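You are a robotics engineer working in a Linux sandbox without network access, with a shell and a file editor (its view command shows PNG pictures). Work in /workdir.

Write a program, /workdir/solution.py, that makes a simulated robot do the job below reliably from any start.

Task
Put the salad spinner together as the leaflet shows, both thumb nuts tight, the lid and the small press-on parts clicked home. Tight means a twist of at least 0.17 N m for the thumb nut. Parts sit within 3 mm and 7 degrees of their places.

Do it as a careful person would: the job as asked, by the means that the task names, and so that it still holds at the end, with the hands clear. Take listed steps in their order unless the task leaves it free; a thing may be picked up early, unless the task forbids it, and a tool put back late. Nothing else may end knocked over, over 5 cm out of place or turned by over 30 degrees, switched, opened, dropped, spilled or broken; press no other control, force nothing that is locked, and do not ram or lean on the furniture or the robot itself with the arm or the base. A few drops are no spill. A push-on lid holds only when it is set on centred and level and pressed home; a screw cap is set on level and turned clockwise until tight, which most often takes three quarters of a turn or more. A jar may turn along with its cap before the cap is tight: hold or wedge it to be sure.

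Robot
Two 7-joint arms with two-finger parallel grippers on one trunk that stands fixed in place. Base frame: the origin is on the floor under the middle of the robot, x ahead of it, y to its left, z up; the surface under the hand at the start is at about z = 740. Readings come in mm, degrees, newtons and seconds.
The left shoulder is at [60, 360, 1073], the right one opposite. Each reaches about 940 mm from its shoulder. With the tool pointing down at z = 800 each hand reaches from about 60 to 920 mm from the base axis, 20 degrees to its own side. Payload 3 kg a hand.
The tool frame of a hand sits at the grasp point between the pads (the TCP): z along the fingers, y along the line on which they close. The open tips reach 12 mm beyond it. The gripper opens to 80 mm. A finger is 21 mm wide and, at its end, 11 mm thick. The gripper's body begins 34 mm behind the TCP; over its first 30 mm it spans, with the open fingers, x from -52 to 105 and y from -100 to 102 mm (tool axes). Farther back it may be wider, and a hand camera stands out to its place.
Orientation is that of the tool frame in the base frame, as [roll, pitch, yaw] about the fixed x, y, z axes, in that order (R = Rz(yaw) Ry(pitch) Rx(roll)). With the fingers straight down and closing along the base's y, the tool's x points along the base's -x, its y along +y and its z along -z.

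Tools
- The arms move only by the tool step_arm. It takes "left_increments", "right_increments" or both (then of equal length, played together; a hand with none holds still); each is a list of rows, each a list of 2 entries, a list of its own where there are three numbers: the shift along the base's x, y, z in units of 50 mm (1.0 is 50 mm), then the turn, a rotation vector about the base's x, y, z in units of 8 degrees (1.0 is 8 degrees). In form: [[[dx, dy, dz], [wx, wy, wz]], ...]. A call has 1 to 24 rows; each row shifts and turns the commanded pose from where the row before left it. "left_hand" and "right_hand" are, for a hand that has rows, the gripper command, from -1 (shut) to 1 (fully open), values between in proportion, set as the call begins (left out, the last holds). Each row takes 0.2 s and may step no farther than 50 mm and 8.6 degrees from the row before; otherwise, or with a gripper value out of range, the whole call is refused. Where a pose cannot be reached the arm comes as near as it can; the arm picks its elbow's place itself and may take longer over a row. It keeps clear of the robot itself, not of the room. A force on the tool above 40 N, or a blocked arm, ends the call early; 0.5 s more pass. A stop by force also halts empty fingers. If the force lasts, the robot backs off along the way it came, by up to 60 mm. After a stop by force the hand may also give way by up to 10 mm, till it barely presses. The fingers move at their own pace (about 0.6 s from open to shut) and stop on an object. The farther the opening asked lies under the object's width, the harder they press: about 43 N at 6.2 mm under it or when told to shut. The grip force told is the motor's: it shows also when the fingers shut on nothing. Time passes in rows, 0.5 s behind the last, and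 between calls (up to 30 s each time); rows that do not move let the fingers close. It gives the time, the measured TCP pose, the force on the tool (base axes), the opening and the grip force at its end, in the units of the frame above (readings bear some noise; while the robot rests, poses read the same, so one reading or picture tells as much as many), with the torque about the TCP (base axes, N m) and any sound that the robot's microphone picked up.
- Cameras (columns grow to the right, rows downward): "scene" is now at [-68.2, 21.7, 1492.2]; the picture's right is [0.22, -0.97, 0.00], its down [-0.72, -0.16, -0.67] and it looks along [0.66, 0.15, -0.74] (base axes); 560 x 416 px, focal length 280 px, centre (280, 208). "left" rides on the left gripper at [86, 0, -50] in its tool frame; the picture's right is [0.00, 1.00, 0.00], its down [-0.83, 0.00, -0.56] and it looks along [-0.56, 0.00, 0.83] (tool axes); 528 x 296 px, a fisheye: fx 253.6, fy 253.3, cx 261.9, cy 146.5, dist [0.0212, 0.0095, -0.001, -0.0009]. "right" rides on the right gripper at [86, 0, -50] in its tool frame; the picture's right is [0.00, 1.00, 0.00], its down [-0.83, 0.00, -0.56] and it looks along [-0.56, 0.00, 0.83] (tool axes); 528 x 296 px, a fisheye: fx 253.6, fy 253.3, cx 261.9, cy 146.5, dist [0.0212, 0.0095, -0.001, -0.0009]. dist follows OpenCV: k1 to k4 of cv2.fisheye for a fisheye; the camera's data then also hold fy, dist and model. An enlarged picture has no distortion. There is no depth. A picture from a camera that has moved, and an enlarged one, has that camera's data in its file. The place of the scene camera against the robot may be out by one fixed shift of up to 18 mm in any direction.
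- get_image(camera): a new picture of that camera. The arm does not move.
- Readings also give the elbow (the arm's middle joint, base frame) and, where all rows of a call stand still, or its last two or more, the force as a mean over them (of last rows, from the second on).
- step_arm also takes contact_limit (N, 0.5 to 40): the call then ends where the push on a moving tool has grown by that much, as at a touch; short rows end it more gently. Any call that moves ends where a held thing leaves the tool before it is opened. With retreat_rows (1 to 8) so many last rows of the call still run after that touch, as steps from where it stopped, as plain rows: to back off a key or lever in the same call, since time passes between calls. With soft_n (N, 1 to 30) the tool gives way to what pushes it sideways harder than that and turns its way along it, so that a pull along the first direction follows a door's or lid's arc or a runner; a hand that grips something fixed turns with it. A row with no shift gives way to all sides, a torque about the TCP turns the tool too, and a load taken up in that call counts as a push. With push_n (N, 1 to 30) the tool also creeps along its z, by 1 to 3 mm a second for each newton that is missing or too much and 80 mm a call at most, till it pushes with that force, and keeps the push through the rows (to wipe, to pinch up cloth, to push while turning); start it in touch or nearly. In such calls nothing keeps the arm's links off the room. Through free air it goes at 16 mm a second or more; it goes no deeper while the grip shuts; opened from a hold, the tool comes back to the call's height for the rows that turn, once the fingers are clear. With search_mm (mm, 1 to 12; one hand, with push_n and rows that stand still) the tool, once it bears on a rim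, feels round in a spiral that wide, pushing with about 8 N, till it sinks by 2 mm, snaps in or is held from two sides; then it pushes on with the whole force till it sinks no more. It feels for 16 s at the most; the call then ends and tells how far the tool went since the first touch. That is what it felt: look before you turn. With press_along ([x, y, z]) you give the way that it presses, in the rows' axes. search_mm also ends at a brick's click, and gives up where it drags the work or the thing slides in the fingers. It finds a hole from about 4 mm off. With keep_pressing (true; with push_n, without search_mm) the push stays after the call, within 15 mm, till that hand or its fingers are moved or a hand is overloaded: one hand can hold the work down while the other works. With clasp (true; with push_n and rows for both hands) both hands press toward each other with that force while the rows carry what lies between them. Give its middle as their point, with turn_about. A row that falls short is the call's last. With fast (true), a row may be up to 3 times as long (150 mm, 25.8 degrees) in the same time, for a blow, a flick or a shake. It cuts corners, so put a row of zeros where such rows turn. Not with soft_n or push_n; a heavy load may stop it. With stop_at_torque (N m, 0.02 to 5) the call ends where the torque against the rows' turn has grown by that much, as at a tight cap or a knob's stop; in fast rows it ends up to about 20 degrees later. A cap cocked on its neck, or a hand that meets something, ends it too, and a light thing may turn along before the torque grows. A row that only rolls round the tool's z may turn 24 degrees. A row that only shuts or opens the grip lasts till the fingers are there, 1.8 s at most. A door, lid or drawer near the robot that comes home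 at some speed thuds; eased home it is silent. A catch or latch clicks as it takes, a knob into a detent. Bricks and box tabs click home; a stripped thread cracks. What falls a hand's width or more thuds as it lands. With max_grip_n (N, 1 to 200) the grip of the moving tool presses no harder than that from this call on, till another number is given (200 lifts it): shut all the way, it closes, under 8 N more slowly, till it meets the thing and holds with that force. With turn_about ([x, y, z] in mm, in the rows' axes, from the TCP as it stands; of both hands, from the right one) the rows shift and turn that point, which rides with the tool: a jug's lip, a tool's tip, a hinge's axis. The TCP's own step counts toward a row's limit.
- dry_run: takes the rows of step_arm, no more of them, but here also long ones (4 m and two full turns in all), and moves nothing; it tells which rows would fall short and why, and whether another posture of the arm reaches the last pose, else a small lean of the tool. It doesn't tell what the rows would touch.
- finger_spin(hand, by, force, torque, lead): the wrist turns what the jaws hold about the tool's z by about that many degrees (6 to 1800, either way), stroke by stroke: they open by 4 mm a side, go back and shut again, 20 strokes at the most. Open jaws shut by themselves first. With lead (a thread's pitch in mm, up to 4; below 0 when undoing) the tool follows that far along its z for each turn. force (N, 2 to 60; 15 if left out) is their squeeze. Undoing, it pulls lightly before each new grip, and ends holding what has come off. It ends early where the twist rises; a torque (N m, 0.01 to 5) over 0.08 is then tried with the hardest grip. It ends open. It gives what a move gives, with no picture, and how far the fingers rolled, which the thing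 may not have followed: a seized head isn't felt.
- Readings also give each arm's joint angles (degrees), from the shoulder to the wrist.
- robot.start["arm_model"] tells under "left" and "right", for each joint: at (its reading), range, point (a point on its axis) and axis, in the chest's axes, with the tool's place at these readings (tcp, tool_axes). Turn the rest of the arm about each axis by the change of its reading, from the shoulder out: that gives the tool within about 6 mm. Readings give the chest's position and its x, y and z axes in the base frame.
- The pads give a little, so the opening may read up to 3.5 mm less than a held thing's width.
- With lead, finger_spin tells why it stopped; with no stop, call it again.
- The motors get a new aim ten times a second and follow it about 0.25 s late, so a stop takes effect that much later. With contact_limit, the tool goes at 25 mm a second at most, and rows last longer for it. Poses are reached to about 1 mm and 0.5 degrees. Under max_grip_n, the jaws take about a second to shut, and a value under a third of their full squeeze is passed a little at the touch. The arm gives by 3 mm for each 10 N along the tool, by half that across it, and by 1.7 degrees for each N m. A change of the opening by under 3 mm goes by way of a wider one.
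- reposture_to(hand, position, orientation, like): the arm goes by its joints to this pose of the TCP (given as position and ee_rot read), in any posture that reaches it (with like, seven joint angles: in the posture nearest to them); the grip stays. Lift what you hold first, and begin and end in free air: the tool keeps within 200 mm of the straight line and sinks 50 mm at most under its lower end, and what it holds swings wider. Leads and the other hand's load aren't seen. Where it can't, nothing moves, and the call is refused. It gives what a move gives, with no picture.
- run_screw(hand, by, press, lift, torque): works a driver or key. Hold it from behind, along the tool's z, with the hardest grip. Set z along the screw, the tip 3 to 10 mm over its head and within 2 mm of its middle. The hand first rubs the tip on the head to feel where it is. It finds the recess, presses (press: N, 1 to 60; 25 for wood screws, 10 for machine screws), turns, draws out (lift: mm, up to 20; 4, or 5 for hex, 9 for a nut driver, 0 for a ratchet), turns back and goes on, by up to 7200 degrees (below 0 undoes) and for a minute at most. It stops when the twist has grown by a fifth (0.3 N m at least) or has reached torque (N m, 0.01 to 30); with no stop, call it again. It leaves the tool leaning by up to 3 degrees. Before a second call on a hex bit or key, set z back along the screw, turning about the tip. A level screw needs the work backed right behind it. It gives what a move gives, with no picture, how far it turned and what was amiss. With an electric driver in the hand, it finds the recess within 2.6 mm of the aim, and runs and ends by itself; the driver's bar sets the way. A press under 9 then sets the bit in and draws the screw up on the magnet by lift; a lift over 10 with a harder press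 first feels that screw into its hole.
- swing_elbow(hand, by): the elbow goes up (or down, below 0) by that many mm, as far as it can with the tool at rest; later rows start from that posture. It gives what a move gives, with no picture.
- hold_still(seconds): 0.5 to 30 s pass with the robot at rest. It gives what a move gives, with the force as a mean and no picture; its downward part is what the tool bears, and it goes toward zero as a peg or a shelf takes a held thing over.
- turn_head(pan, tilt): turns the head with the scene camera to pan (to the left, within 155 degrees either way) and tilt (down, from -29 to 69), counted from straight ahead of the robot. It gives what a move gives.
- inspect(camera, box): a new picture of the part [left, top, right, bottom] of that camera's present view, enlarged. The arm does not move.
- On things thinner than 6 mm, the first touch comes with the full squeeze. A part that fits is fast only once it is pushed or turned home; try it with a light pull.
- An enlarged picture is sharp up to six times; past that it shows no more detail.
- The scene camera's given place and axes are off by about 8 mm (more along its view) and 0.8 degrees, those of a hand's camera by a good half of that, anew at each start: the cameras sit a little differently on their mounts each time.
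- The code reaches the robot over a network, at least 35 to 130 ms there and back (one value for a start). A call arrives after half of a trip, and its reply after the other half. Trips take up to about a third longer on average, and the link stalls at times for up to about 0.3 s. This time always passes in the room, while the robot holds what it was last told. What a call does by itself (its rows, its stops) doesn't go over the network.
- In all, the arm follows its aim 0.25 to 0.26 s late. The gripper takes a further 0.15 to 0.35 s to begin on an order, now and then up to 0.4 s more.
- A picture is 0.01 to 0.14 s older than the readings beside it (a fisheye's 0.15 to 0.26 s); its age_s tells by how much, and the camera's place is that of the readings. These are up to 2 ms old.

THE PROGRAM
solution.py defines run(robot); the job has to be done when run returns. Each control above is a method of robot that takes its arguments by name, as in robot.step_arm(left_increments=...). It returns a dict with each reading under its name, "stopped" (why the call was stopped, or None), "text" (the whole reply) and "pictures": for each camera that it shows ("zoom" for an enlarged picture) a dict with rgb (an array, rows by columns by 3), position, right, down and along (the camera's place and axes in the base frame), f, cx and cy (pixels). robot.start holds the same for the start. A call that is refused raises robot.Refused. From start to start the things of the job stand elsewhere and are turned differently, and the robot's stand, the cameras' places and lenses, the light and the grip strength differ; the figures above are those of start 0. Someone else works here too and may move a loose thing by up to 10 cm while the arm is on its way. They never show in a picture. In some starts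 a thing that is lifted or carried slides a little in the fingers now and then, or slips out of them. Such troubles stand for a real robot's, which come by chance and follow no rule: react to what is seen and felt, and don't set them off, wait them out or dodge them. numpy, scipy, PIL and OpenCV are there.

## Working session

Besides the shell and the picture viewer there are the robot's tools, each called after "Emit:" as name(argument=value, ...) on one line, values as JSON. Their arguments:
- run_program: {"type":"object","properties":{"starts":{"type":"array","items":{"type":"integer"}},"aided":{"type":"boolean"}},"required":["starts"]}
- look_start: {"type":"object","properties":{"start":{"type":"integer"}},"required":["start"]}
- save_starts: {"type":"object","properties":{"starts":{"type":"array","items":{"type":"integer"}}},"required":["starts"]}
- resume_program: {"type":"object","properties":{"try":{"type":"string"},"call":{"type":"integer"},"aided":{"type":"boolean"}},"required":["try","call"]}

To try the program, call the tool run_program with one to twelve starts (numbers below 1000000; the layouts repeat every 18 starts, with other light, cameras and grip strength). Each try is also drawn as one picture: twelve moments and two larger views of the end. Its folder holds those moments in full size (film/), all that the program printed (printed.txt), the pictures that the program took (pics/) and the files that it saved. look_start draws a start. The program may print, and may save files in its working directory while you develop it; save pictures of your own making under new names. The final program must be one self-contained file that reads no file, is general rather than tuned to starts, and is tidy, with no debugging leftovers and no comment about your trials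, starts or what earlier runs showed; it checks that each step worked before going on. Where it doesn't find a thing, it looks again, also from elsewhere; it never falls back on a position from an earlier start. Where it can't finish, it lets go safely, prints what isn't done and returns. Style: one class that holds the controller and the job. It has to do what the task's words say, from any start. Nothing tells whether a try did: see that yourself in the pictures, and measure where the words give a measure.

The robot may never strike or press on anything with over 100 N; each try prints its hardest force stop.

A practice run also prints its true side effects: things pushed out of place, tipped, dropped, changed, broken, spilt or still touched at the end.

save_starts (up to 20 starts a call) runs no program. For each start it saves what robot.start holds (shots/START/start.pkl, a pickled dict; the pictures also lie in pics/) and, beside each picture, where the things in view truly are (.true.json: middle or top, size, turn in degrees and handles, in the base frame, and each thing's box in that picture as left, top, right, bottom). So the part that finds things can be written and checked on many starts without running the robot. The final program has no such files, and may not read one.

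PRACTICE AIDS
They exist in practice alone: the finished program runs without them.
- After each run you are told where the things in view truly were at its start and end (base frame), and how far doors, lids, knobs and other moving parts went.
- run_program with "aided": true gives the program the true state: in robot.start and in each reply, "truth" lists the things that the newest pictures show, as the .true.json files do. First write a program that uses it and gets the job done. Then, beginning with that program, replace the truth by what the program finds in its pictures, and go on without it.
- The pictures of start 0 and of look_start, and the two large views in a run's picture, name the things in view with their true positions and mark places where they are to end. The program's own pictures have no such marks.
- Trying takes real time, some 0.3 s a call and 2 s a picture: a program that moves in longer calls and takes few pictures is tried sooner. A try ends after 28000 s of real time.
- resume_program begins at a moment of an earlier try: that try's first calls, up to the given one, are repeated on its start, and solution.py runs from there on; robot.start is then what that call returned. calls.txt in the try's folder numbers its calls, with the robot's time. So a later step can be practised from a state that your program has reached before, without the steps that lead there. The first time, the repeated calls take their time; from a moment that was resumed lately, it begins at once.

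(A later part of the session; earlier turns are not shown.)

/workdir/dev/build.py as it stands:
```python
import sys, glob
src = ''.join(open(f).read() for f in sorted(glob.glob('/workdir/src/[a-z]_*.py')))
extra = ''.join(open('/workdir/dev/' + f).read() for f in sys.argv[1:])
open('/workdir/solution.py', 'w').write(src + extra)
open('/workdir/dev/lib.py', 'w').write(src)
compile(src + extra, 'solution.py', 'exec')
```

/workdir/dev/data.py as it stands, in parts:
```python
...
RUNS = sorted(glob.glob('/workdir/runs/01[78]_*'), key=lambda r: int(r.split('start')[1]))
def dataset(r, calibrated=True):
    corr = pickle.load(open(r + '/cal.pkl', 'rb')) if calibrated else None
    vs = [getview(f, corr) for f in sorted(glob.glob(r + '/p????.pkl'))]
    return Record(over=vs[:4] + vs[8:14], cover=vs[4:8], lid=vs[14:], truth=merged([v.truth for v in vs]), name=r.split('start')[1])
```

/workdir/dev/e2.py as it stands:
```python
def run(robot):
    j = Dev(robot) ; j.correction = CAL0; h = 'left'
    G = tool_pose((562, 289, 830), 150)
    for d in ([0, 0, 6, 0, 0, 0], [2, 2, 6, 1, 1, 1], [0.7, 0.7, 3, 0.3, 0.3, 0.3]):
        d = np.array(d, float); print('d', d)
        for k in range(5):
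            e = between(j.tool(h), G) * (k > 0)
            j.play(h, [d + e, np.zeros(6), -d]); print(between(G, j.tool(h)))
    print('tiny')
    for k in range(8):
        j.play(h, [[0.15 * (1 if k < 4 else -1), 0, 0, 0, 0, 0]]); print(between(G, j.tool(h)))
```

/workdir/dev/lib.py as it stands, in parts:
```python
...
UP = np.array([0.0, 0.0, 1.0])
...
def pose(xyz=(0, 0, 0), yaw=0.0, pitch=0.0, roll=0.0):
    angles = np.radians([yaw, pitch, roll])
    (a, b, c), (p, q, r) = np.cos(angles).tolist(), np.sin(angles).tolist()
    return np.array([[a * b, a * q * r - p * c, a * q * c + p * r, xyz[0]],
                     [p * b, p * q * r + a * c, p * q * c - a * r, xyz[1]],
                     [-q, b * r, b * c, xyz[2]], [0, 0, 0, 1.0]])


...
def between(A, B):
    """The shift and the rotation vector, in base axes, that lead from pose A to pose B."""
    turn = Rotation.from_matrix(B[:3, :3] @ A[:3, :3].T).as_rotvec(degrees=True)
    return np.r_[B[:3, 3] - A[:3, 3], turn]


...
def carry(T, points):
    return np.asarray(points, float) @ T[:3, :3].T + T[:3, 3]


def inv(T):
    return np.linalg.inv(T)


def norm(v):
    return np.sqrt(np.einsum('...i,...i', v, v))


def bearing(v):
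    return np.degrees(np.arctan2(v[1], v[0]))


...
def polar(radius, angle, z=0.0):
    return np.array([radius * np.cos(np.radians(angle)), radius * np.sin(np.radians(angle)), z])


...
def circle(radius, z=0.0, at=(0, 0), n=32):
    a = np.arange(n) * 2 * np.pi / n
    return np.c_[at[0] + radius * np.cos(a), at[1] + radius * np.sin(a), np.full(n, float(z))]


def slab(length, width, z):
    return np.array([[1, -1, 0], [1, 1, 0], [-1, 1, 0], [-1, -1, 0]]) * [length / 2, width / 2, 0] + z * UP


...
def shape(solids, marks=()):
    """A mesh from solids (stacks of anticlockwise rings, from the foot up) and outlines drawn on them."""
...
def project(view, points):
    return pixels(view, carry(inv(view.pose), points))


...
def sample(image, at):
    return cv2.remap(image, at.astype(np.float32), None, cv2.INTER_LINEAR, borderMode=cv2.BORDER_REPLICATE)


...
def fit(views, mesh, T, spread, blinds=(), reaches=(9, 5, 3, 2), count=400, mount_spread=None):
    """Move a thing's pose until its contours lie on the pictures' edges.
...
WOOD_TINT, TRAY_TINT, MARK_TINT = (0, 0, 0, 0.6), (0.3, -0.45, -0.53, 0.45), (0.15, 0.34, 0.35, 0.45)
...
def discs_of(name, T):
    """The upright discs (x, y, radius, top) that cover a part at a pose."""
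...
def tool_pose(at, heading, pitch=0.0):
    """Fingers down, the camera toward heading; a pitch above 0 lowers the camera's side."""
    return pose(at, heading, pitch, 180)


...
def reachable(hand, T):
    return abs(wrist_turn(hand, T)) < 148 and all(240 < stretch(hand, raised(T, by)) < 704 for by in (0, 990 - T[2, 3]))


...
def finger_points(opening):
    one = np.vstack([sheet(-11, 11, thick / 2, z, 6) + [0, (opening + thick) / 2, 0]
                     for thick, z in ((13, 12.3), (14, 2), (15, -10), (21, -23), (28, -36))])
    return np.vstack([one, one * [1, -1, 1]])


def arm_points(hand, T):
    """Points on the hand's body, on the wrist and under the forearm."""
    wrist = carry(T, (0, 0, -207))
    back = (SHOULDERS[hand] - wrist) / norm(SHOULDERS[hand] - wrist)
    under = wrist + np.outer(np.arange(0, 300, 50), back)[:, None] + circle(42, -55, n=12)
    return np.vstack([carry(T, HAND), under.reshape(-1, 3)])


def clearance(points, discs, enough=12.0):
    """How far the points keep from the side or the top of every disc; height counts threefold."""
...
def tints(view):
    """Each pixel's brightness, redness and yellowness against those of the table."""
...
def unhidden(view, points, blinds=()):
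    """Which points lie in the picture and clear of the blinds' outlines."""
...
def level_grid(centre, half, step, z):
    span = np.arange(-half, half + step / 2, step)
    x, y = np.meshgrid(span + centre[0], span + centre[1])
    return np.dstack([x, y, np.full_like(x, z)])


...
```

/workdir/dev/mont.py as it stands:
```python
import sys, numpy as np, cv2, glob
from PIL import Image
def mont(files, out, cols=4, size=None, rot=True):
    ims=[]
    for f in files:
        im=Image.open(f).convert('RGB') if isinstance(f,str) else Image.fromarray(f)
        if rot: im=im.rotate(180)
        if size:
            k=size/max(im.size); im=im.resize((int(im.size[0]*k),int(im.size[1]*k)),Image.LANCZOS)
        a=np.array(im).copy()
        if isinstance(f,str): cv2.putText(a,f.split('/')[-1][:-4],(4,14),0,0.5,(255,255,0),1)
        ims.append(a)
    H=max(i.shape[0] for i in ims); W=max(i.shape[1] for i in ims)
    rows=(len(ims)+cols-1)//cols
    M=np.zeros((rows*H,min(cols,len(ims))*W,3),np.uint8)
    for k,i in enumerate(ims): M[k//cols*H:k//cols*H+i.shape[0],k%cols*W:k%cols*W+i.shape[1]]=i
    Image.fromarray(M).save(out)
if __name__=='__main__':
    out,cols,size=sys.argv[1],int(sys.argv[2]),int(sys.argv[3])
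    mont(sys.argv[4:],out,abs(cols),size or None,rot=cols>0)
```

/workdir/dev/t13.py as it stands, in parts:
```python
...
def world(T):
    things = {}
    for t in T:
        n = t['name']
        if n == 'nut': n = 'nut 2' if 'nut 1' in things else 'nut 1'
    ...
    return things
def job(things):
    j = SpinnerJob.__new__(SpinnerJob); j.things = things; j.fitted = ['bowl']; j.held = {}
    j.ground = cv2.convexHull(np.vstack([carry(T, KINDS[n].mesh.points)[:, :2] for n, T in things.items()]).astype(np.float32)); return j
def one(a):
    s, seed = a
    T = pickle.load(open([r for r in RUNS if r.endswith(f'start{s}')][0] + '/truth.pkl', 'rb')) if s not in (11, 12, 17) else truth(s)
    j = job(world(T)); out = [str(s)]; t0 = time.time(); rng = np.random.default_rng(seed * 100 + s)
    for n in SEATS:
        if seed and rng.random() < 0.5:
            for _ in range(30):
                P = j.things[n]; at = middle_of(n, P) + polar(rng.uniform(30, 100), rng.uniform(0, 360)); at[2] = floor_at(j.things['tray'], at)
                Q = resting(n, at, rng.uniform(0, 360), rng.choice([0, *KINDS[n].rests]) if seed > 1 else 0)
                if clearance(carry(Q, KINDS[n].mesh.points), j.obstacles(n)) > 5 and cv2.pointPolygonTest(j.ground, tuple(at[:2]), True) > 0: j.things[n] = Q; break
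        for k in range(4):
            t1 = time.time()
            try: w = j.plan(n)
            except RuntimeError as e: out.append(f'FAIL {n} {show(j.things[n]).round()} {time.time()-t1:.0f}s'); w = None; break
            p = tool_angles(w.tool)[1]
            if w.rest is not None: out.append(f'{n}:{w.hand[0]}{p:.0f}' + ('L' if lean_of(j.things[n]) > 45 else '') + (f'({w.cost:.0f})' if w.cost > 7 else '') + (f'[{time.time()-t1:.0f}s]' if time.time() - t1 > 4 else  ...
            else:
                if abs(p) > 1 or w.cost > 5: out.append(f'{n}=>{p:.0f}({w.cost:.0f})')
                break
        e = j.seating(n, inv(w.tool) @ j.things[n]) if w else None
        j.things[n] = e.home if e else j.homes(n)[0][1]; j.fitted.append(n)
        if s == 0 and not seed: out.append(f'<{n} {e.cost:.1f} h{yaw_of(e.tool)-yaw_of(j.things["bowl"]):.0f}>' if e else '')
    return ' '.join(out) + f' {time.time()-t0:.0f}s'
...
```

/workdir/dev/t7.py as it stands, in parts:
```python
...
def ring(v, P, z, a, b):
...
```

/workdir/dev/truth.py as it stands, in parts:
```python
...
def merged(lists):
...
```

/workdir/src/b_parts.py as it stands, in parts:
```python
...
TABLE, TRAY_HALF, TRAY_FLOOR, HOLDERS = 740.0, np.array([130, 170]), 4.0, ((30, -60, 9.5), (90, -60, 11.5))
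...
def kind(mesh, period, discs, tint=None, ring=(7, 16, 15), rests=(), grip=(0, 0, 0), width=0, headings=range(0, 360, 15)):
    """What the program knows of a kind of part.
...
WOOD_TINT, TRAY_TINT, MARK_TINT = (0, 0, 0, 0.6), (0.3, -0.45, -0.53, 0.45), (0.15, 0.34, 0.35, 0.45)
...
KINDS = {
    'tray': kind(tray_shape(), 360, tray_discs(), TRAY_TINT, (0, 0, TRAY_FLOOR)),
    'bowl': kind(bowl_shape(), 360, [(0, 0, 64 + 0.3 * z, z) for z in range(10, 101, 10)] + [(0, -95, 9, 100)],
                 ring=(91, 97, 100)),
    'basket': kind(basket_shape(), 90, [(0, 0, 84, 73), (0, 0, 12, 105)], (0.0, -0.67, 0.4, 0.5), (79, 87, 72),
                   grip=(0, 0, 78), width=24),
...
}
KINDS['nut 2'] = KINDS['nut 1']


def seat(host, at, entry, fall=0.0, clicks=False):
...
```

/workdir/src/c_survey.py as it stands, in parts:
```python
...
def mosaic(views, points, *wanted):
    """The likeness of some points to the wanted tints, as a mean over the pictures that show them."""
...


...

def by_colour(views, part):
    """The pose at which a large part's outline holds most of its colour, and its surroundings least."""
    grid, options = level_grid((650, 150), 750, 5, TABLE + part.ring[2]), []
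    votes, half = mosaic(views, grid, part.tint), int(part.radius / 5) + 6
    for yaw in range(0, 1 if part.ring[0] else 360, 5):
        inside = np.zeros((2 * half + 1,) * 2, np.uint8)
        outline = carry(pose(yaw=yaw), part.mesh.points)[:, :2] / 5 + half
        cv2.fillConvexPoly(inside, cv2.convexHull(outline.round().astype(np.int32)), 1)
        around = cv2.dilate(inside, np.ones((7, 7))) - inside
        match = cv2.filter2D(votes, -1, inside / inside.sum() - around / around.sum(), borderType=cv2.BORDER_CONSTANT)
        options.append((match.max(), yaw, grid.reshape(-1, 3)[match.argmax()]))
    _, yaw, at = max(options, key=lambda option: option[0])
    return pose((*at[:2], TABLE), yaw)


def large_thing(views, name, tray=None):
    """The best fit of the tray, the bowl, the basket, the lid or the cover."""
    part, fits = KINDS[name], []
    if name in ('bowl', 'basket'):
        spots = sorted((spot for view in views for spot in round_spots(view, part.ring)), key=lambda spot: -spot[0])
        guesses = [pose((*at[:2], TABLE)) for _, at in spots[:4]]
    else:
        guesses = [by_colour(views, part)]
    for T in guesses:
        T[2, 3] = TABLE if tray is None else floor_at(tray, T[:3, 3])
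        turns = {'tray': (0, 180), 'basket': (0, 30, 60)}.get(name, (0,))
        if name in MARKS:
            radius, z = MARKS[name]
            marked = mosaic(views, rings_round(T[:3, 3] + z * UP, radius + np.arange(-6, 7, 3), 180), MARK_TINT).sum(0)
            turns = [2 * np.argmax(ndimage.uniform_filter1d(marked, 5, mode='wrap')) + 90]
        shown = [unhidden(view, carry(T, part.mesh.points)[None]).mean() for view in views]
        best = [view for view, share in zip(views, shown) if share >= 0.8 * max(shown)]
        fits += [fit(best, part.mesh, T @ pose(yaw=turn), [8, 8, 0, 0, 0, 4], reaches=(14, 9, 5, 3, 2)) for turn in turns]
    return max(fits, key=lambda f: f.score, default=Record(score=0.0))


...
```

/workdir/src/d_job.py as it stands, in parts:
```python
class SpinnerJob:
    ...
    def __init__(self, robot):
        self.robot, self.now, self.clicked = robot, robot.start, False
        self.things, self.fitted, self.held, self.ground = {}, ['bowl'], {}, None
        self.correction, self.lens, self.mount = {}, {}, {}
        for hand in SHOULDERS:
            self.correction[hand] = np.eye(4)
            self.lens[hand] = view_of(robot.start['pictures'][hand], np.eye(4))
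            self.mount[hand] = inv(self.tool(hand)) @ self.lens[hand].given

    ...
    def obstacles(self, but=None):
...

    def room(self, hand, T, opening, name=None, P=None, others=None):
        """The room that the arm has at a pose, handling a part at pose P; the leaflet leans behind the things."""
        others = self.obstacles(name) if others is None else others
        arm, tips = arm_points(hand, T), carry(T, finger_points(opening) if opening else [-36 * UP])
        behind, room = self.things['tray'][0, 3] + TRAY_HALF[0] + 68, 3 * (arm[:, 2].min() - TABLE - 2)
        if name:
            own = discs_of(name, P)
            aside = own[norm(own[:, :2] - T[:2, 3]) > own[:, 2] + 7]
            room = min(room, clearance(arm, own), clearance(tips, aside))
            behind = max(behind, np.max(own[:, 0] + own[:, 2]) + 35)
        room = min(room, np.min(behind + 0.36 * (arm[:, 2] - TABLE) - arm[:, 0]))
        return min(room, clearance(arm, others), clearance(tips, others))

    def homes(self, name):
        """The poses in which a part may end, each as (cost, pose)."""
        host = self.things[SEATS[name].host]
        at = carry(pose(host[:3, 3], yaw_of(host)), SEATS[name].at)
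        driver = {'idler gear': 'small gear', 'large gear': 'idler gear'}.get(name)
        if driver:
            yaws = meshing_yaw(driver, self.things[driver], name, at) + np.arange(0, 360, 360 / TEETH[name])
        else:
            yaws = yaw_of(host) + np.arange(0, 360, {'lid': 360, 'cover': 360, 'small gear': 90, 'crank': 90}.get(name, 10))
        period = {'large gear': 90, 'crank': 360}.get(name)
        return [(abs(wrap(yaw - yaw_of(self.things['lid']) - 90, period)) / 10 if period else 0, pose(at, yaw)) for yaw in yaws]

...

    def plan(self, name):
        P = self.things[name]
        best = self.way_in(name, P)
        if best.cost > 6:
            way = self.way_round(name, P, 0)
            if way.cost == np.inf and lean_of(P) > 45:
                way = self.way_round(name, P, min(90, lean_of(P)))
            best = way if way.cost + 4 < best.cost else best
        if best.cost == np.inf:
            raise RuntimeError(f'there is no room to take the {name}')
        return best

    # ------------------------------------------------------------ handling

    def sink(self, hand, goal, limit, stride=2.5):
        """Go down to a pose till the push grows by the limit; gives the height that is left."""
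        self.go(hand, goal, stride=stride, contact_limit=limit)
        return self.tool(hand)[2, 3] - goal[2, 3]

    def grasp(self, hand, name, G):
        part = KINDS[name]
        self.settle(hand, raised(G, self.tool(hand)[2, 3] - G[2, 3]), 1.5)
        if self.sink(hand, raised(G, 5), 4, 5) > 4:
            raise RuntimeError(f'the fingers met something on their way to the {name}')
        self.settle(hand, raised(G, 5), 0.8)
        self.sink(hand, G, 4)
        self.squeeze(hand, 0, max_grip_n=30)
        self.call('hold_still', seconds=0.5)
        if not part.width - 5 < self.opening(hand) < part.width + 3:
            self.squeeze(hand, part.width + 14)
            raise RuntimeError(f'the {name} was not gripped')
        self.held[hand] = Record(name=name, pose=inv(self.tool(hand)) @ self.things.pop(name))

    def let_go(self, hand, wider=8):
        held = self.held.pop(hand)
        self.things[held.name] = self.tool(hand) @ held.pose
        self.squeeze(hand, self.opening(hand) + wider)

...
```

```bash
cd /workdir/dev; export OMP_NUM_THREADS=1 OPENBLAS_NUM_THREADS=1; python - <<'E'
from data import *
for r in RUNS:
    D=dataset(r); L=[t for t in D.truth if t['name']=='leaflet'][0]; P=pose((*L['centre'][:2],740),L['yaw'])
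    x,z=np.meshgrid(np.linspace(-200,200,60),np.linspace(5,150,20)); pts=carry(P,np.dstack([x,-96.5+0.364*z,z])); A=[];W=[]
    w=level_grid((700,-560),60,10,740)
    for v in D.over:
        t=tints(v); A.append(sample(t,project(v,pts))[unhidden(v,pts)]); W.append(sample(t,project(v,w))[unhidden(v,w)])
    A=np.vstack(A); W=np.vstack(W); print(D.name,len(A),np.percentile(A,[30,50,80],axis=0).T.ravel(),'side',np.median(W,0) if len(W) else '')
E
```

```text
0 1090 [ 0.18  0.35  0.57 -0.26 -0.24 -0.21 -0.33 -0.31 -0.24] side [ 0.69 -0.24 -0.32]
1 217 [ 0.22  0.36  0.53 -0.2  -0.19 -0.18 -0.27 -0.27 -0.19] side [ 0.79 -0.25 -0.36]
2 748 [ 0.05  0.24  0.45 -0.21 -0.19 -0.17 -0.28 -0.26 -0.2 ] side [ 0.77 -0.26 -0.38]
3 944 [ 0.15  0.34  0.51 -0.25 -0.23 -0.21 -0.31 -0.3  -0.2 ] side [ 0.7  -0.27 -0.36]
4 976 [ 0.23  0.4   0.54 -0.27 -0.24 -0.22 -0.33 -0.32 -0.24] side [ 0.78 -0.27 -0.36]
5 977 [ 0.05  0.26  0.46 -0.23 -0.21 -0.19 -0.3  -0.28 -0.24] side [ 0.44 -0.19 -0.32]
6 1103 [ 0.36  0.52  0.65 -0.27 -0.26 -0.23 -0.34 -0.32 -0.27] side [ 0.74 -0.26 -0.35]
7 488 [ 0.1   0.3   0.53 -0.24 -0.22 -0.19 -0.28 -0.27 -0.15] side [ 0.7  -0.23 -0.34]
8 1242 [ 0.19  0.37  0.54 -0.24 -0.23 -0.22 -0.32 -0.31 -0.25] side [ 0.87 -0.28 -0.38]
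9 831 [ 0.05  0.27  0.49 -0.22 -0.2  -0.17 -0.28 -0.26 -0.2 ] side [ 0.73 -0.24 -0.32]
10 1666 [ 0.17  0.35  0.49 -0.24 -0.21 -0.19 -0.3  -0.28 -0.24] side [ 0.73 -0.27 -0.35]
13 1141 [ 0.28  0.46  0.61 -0.3  -0.28 -0.24 -0.38 -0.35 -0.28] side [ 0.55 -0.2  -0.33]
14 1600 [ 0.27  0.44  0.59 -0.27 -0.25 -0.22 -0.34 -0.3  -0.26] side [ 0.83 -0.28 -0.36]
15 437 [ 0.21  0.34  0.5  -0.26 -0.24 -0.21 -0.31 -0.29 -0.11] side [ 0.74 -0.24 -0.35]
16 1887 [ 0.24  0.43  0.62 -0.26 -0.24 -0.19 -0.3  -0.28 -0.22] side [ 0.82 -0.28 -0.37]
```

```bash
cd /workdir && python - <<'E'
p='src/c_survey.py'; s=open(p).read()
a=s.index("def by_colour"); b=s.index("def large_thing")
s=s[:a]+'''def by_colour(views, part, yaws, region=lambda x, y: True):
    """The pose at which a large thing's outline holds most of its colour, and its surroundings least."""
    grid, options = level_grid((650, 150), 750, 5, TABLE + part.ring[2]), []
    votes = (mosaic(views, grid, part.tint) - mosaic(views, grid, WOOD_TINT)) * region(grid[..., 0], grid[..., 1])
    half = int(part.radius / 5) + 6
    for yaw in yaws:
        inside = np.zeros((2 * half + 1,) * 2, np.uint8)
        outline = carry(pose(yaw=yaw), part.mesh.points)[:, :2] / 5 + half
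        cv2.fillConvexPoly(inside, cv2.convexHull(outline.round().astype(np.int32)), 1)
        around = cv2.dilate(inside, np.ones((7, 7))) - inside
        match = cv2.filter2D(votes, -1, inside / inside.sum() - around / around.sum(), borderType=cv2.BORDER_CONSTANT)
        options.append((match.max(), yaw, grid.reshape(-1, 3)[match.argmax()]))
    _, yaw, at = max(options, key=lambda option: option[0])
    return pose((*at[:2], TABLE), yaw)


def leaflet_in(views, tray):
    """The pose of the leaflet, which stands behind the tray and faces the robot."""
    T = by_colour(views, LEAFLET, range(-21, 22, 3), lambda x, y: (x > tray[0, 3] + TRAY_HALF[0]) & (y > tray[1, 3] - 250))
    fits = [fit(views, LEAFLET.mesh, T @ pose((0, y, 0)), [10, 20, 0, 0, 0, 3], reaches=(16, 10, 5, 3)) for y in (-25, 0, 25)]
    return max(fits, key=lambda f: f.score).pose


'''+s[b:]
s=s.replace("guesses = [by_colour(views, part)]","guesses = [by_colour(views, part, range(0, 1 if name == 'lid' else 360, 5))]")
open(p,'w').write(s)
p='src/b_parts.py'; s=open(p).read()
s=s.replace("KINDS['nut 2'] = KINDS['nut 1']\n","KINDS['nut 2'] = KINDS['nut 1']\nLEAFLET = kind(shape([[slab(193, 420, 0), slab(2, 420, 265)]]), 180, [], (0.35, -0.23, -0.3, 0.45), (0, 0, 0))\n")
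open(p,'w').write(s)
E
cd dev; cat > t15.py <<'E'
from data import *
from multiprocessing import Pool
cv2.setNumThreads(1)
def one(r):
    D = dataset(r); T = {t['name']: t for t in D.truth}; tr = large_thing(D.over, 'tray'); L = leaflet_in(D.over, tr.pose)
    c = large_thing(D.over, 'cover', tr.pose); l = large_thing(D.over, 'lid', tr.pose)
    return D.name, between(pose((*T['leaflet']['centre'][:2], 740), T['leaflet']['yaw'] + 90), L)[[0, 1, 5]], np.array([tr.score, c.score, l.score])
if __name__ == '__main__':
    for r in Pool(2).map(one, RUNS): print(*r)
E
export OMP_NUM_THREADS=1 OPENBLAS_NUM_THREADS=1; python build.py; timeout 500 python t15.py
```

```text
0 [ 0.99 -1.84 -0.42] [0.76 0.86 0.73]
1 [ 1.66  0.42 -0.29] [0.89 0.91 0.71]
2 [ 2.4   0.64 -0.53] [0.74 0.81 0.89]
3 [ 1.78 -1.51 -0.53] [0.66 0.69 0.81]
4 [ 1.65 -0.33  0.45] [0.76 0.82 0.7 ]
5 [ 2.56  0.9  -0.1 ] [0.58 0.4  0.78]
6 [1.47 1.73 0.64] [0.79 0.27 0.88]
7 [ 3.94 -0.49 -0.04] [0.73 0.87 0.56]
8 [ 0.93 -0.51 -0.39] [0.77 0.6  0.85]
9 [ 1.97 -1.11  0.41] [0.89 0.36 0.74]
10 [-0.12  0.23  0.42] [0.7  0.58 0.81]
13 [1.47 0.57 0.2 ] [0.79 0.43 0.75]
14 [ 0.24 -0.98  0.31] [0.83 0.78 0.8 ]
15 [ 3.41 -0.26  0.29] [0.74 0.89 0.63]
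16 [-0.13  0.64 -0.23] [0.63 0.79 0.86]
```

```bash
cd /workdir && python - <<'E'
p='src/c_survey.py'; s=open(p).read()
s=s.replace("""    votes = (mosaic(views, grid, part.tint) - mosaic(views, grid, WOOD_TINT)) * region(grid[..., 0], grid[..., 1])
""","""    ground = mosaic(views, grid, *{WOOD_TINT, TRAY_TINT} - {part.tint})
    votes = (mosaic(views, grid, part.tint) - ground) * region(grid[..., 0], grid[..., 1])
""")
open(p,'w').write(s)
p='src/d_job.py'; s=open(p).read()
a=s.index("    def room("); b=s.index("    def homes(")
s=s[:a]+'''    def room(self, hand, T, opening, name=None, P=None, others=None):
        """The room that the arm has at a pose, while it handles a part at pose P."""
        others = self.obstacles(name) if others is None else others
        arm, tips = arm_points(hand, T), carry(T, finger_points(opening) if opening else [-36 * UP])
        x, y, z = carry(inv(self.leaflet), np.vstack([arm, tips])).T
        off_leaflet = np.max([np.abs(x) - 96.5 * (1 - z / 265), np.abs(y) - 210, z - 265], 0).min() - 4
        room = min(off_leaflet, 3 * (arm[:, 2].min() - TABLE - 2), clearance(arm, others), clearance(tips, others))
        if name:
            own = discs_of(name, P)
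            room = min(room, clearance(arm, own), clearance(tips, own[norm(own[:, :2] - T[:2, 3]) > own[:, 2] + 7]))
        return room

'''+s[b:]
s=s.replace('''    def plan(self, name):
        P = self.things[name]''','''    def way(self, name):
        P = self.things[name]''')
s=s.replace('''            best = way if way.cost + 4 < best.cost else best
        if best.cost == np.inf:
            raise RuntimeError(f'there is no room to take the {name}')
        return best
''','''            best = way if way.cost + 4 < best.cost else best
        return best

    def shoves(self, name):
        """The ways to push the spinner a little farther from a part, as (shift, the left tool's first pose)."""
        bowl, loose = self.things['bowl'][:3, 3], [other for other in self.things if other not in self.fitted]
        discs = np.vstack([discs_of(other, self.things[other]) for other in loose])
        shifts = [polar(40, angle) - self.shoved for angle in range(0, 360, 20)] if 'lid' in self.fitted or len(self.fitted) == 1 else []
        for shift in sorted(shifts, key=lambda shift: -norm(bowl + shift - self.things[name][:3, 3]))[:8]:
            outline = np.vstack([circle(r, z, n=90) for r, z in ((68, 5), (80, 45), (102, 75))]) + bowl + shift
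            for turn in (0, 180) if norm(shift) > 10 and clearance(outline, discs) > 3 else ():
                T = tool_pose(bowl + polar(-112, bearing(shift), 102), bearing(shift) + turn)
                if reachable('left', T) and self.room('left', T, 80) > 4:
                    yield shift, T
                    break

    def plan(self, name):
        """How to take a part; where the spinner leaves too little room for that, how to push it aside first."""
        best, things = self.way(name), self.things
        best.shove = None
        for shift, T in list(self.shoves(name)) if best.cost > 9 and name not in ('basket', 'lid') else ():
            self.things = {other: pose(shift * (other in self.fitted)) @ P for other, P in things.items()}
            cost, self.things = self.way(name).cost + 4, things
            if cost < best.cost:
                best = Record(cost=cost, shove=shift, tool=T)
                break
        if best.cost == np.inf:
            raise RuntimeError(f'there is no room to take the {name}')
        return best
''')
s=s.replace("self.things, self.fitted, self.held, self.ground = {}, ['bowl'], {}, None","self.things, self.fitted, self.held = {}, ['bowl'], {}\n        self.ground, self.leaflet, self.shoved = None, None, np.zeros(3)")
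open(p,'w').write(s)
p='dev/t13.py'; s=open(p).read()
s=s.replace("def job(things):","def job(T):\n    things = world(T); L = [t for t in T if t['name'] == 'leaflet']")
s=s.replace("j.held = {}\n","j.held = {}; j.shoved = np.zeros(3); j.leaflet = pose((*L[0]['centre'][:2], 740), L[0]['yaw'] + 90) if L else pose((1020, 200, 740))\n")
s=s.replace("job(world(T))","job(T)").replace("for k in range(4):","for k in range(5):")
s=s.replace("            p = tool_angles","""            if w.shove is not None:
                j.things = {o: pose(w.shove * (o in j.fitted)) @ P for o, P in j.things.items()}; j.shoved = j.shoved + w.shove; out.append(f'SHOVE[{time.time()-t1:.0f}s]'); continue
            p = tool_angles""")
s=s.replace("if s == 0 and not seed:","if 0:")
open(p,'w').write(s)
E
cd dev; export OMP_NUM_THREADS=1 OPENBLAS_NUM_THREADS=1; python build.py; timeout 200 python t15.py | awk '{printf "%s | ", $0} END {print ""}'; timeout 300 python -W ignore t13.py 0 2>&1 | tail -20
```

```text
0 [ 0.99 -1.84 -0.42] [0.76 0.86 0.73] | 1 [ 1.66  0.42 -0.29] [0.89 0.91 0.71] | 2 [ 2.4   0.64 -0.53] [0.74 0.81 0.89] | 3 [ 1.78 -1.51 -0.53] [0.66 0.69 0.81] | 4 [ 1.65 -0.33  0.45] [0.76 0.82 0.7 ] | 5 [ 2.56  0.9  -0.1 ] [0.58 0.65 0.78] | 6 [1.47 1.73 0.64] [0.79 0.86 0.88] | 7 [ 3.94 -0.49 -0.04] [0.73 0.87 0.56] | 8 [ 0.93 -0.51 -0.39] [0.77 0.6  0.85] | 9 [ 1.97 -1.11  0.41] [0.89 0.81 0.74] | 10 [-0.12  0.23  0.42] [0.7  0.58 0.81] | 13 [1.47 0.57 0.2 ] [0.79 0.72 0.75] | 14 [ 0.24 -0.98  0.31] [0.83 0.78 0.8 ] | 15 [ 3.41 -0.26  0.29] [0.74 0.89 0.63] | 16 [-0.13  0.64 -0.23] [0.63 0.79 0.86] | 
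0 small gear:r0 cover=>16(1) button:r-8 grip:l-40L grip:l30L(11) 4s
1 bush=>0(6) basket=>-24(2) idler gear:r24 large gear:r0 cover=>24(2) nut 1:r-32 button:r0 SHOVE[2s] crank:l-24 cap:l-24 grip:r0 12s
2 basket=>-8(1) small gear:r0 idler gear:l-16 cover=>-40(4) nut 2:r0 stopper:r0 crank:r0 cap=>0(5) 3s
3 basket=>-8(1) small gear:r0 idler gear:l-16 large gear:r0 cover:r0 cover=>-32(4) nut 1:r0 button:r0 stopper:r0 cap:r0 4s
4 basket=>-8(1) idler gear:r0 cover=>-16(1) nut 1:l-32 stopper:r0 5s
5 bush:l16 basket=>-8(1) idler gear:r0 nut 1:r0 nut 2:l24 stopper:r0 crank=>0(7) 6s
6 basket=>-8(1) lid=>16(5) small gear:l24 large gear:r0 cover=>8(1) nut 1:r-24 nut 2:l-48(8) crank:l-40 7s
7 bush:l16 basket=>-24(2) small gear:r24 idler gear:l-32 cover=>30(3) nut 1:r0 nut 2:r0 crank:l-8(7) grip:r0 7s
8 bush:l-24 basket=>-8(1) small gear:r0 idler gear:r0 cover=>30(4) nut 2:r0 stopper:r0L stopper:r16L crank:l-32 cap:r0 grip:r16 6s
9 bush:r8 basket=>-16(1) small gear:r0 cover=>8(1) nut 1:l24 grip:l-32 4s
10 bush:l16 idler gear:l-24 cover=>-16(1) nut 2:l-24 stopper:r0 crank:r-32 cap:r0 grip:r0 8s
11 large gear:r-16 cover=>8(1) button:r0 stopper:r0 grip:r0 2s
12 bush:r0 basket=>-8(1) idler gear:l-8 large gear:r0 cover=>16(2) nut 2:l-24 button:r0 crank:l-16 grip:r0 4s
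13 bush=>0(6) nut 1:l16 nut 2:r8 stopper:r16 4s
14 SHOVE[2s] bush:l-24 basket=>-8(1) small gear:l16 idler gear:r8 cover=>30(4) nut 1:r0 crank:r0 cap:l-24 grip:r-32 9s
15 basket=>30(3) small gear:r-8 cover=>24(2) nut 1:r0 stopper:l-48 crank:l-32 grip:l-16 5s
16 bush:l-24 idler gear:r0 cover=>8(1) nut 1:l16 nut 2:r-16 cap:r0 grip:r0 4s
17 basket=>-24(2) grip:r0 1s
```

```bash
cd /workdir && wc -l src/*.py dev/*.py && cat dev/build.py dev/h.py
```

```text
   322 src/a_geometry.py
   296 src/b_parts.py
   205 src/c_survey.py
   465 src/d_job.py
    69 dev/base.py
     6 dev/build.py
    20 dev/data.py
    30 dev/e1.py
    11 dev/e2.py
     9 dev/e3.py
    20 dev/e4.py
    19 dev/e5.py
    13 dev/e6.py
    27 dev/e7.py
    31 dev/e8.py
    29 dev/h.py
  1288 dev/lib.py
    20 dev/mont.py
    12 dev/pm.py
    10 dev/t1.py
    13 dev/t10.py
    18 dev/t11.py
    15 dev/t12.py
    42 dev/t13.py
    16 dev/t14.py
     9 dev/t15.py
    30 dev/t2.py
    23 dev/t3.py
    30 dev/t4.py
    36 dev/t5.py
     9 dev/t6.py
    34 dev/t7.py
     7 dev/t8.py
    24 dev/t9.py
    48 dev/tools.py
    10 dev/truth.py
    59 dev/x.py
  3325 total
import sys, glob
src = ''.join(open(f).read() for f in sorted(glob.glob('/workdir/src/[a-z]_*.py')))
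extra = ''.join(open('/workdir/dev/' + f).read() for f in sys.argv[1:])
open('/workdir/solution.py', 'w').write(src + extra)
open('/workdir/dev/lib.py', 'w').write(src)
compile(src + extra, 'solution.py', 'exec')

import pickle, time
np.set_printoptions(precision=2, suppress=True, linewidth=200)
TRUE = {'spinner bowl': 'bowl', 'pivot bush': 'bush', 'spinner basket': 'basket', 'spinner lid': 'lid', 'gear cover': 'cover', 'thumb nut': 'nut', 'drain stopper': 'stopper', 'brake button': 'button', 'spinner crank': 'crank', 'spinner grip': 'grip', 'axle cap': 'cap', 'gear tray': 'tray'}
class Dev(SpinnerJob):
    n = 0; verbose = False
    def __init__(self, robot):
        if 'left' not in robot.start.get('pictures', {}) or 'left_position' not in robot.start:
            st = dict(robot.hold_still(seconds=0.5)); st['pictures'] = {h: robot.get_image(camera=h)['pictures'][h] for h in ('left', 'right')}
            robot.start = st
        super().__init__(robot)
    def call(self, control, **a):
        r = super().call(control, **a); self.n += 1
        if control == 'inspect':
            p = dict(r['pictures']['zoom']); p['state'] = {k: v for k, v in self.now.items() if k not in ('pictures', 'text', 'truth', 'arm_model')}; p['truth'] = r.get('truth'); p['hand'] = a['camera']; p['corr'] = self.correction.get(a['camera'])
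            pickle.dump(p, open('p%04d.pkl' % self.n, 'wb'))
        odd = {k: v for k, v in r.items() if not k.startswith(('left', 'right', 'chest', 'head', 'clock', 'text', 'truth', 'pictures', 'stopped in')) and v}
        if odd.get('stopped'): odd['stopped'] = odd['stopped'].split(';')[0]
        if odd or self.verbose:
            h = a.get('hand') or ('left' if 'left_increments' in a or control != 'step_arm' else 'right')
            self.say(h, '#%d %s' % (self.n, control), odd or '')
        return r
    def say(self, h, tag='', *more):
        L = self.now
        print(tag, L[h + '_position'], L[h + '_ee_rot'], 'F', L[h + '_force'], 'M', L[h + '_moment'], 'w', L[h + '_gripper_width'], L[h + '_finger_force'], *more)
    def true(self, name):
        return [(t['centre'], t['yaw'], t['tilt']) for t in self.now['truth'] if TRUE.get(t['name'], t['name']) == name]
def show(T): return np.r_[T[:3, 3], Rotation.from_matrix(T[:3, :3]).as_euler('ZYX', degrees=True)]
CAL0 = {'left': twist(np.array([0.214, 2.633, 7.496, 0.063, 0.321, -0.211])), 'right': twist(np.array([-3.494, -1.775, -5.914, -0.387, 0.314, -0.148])), }
```

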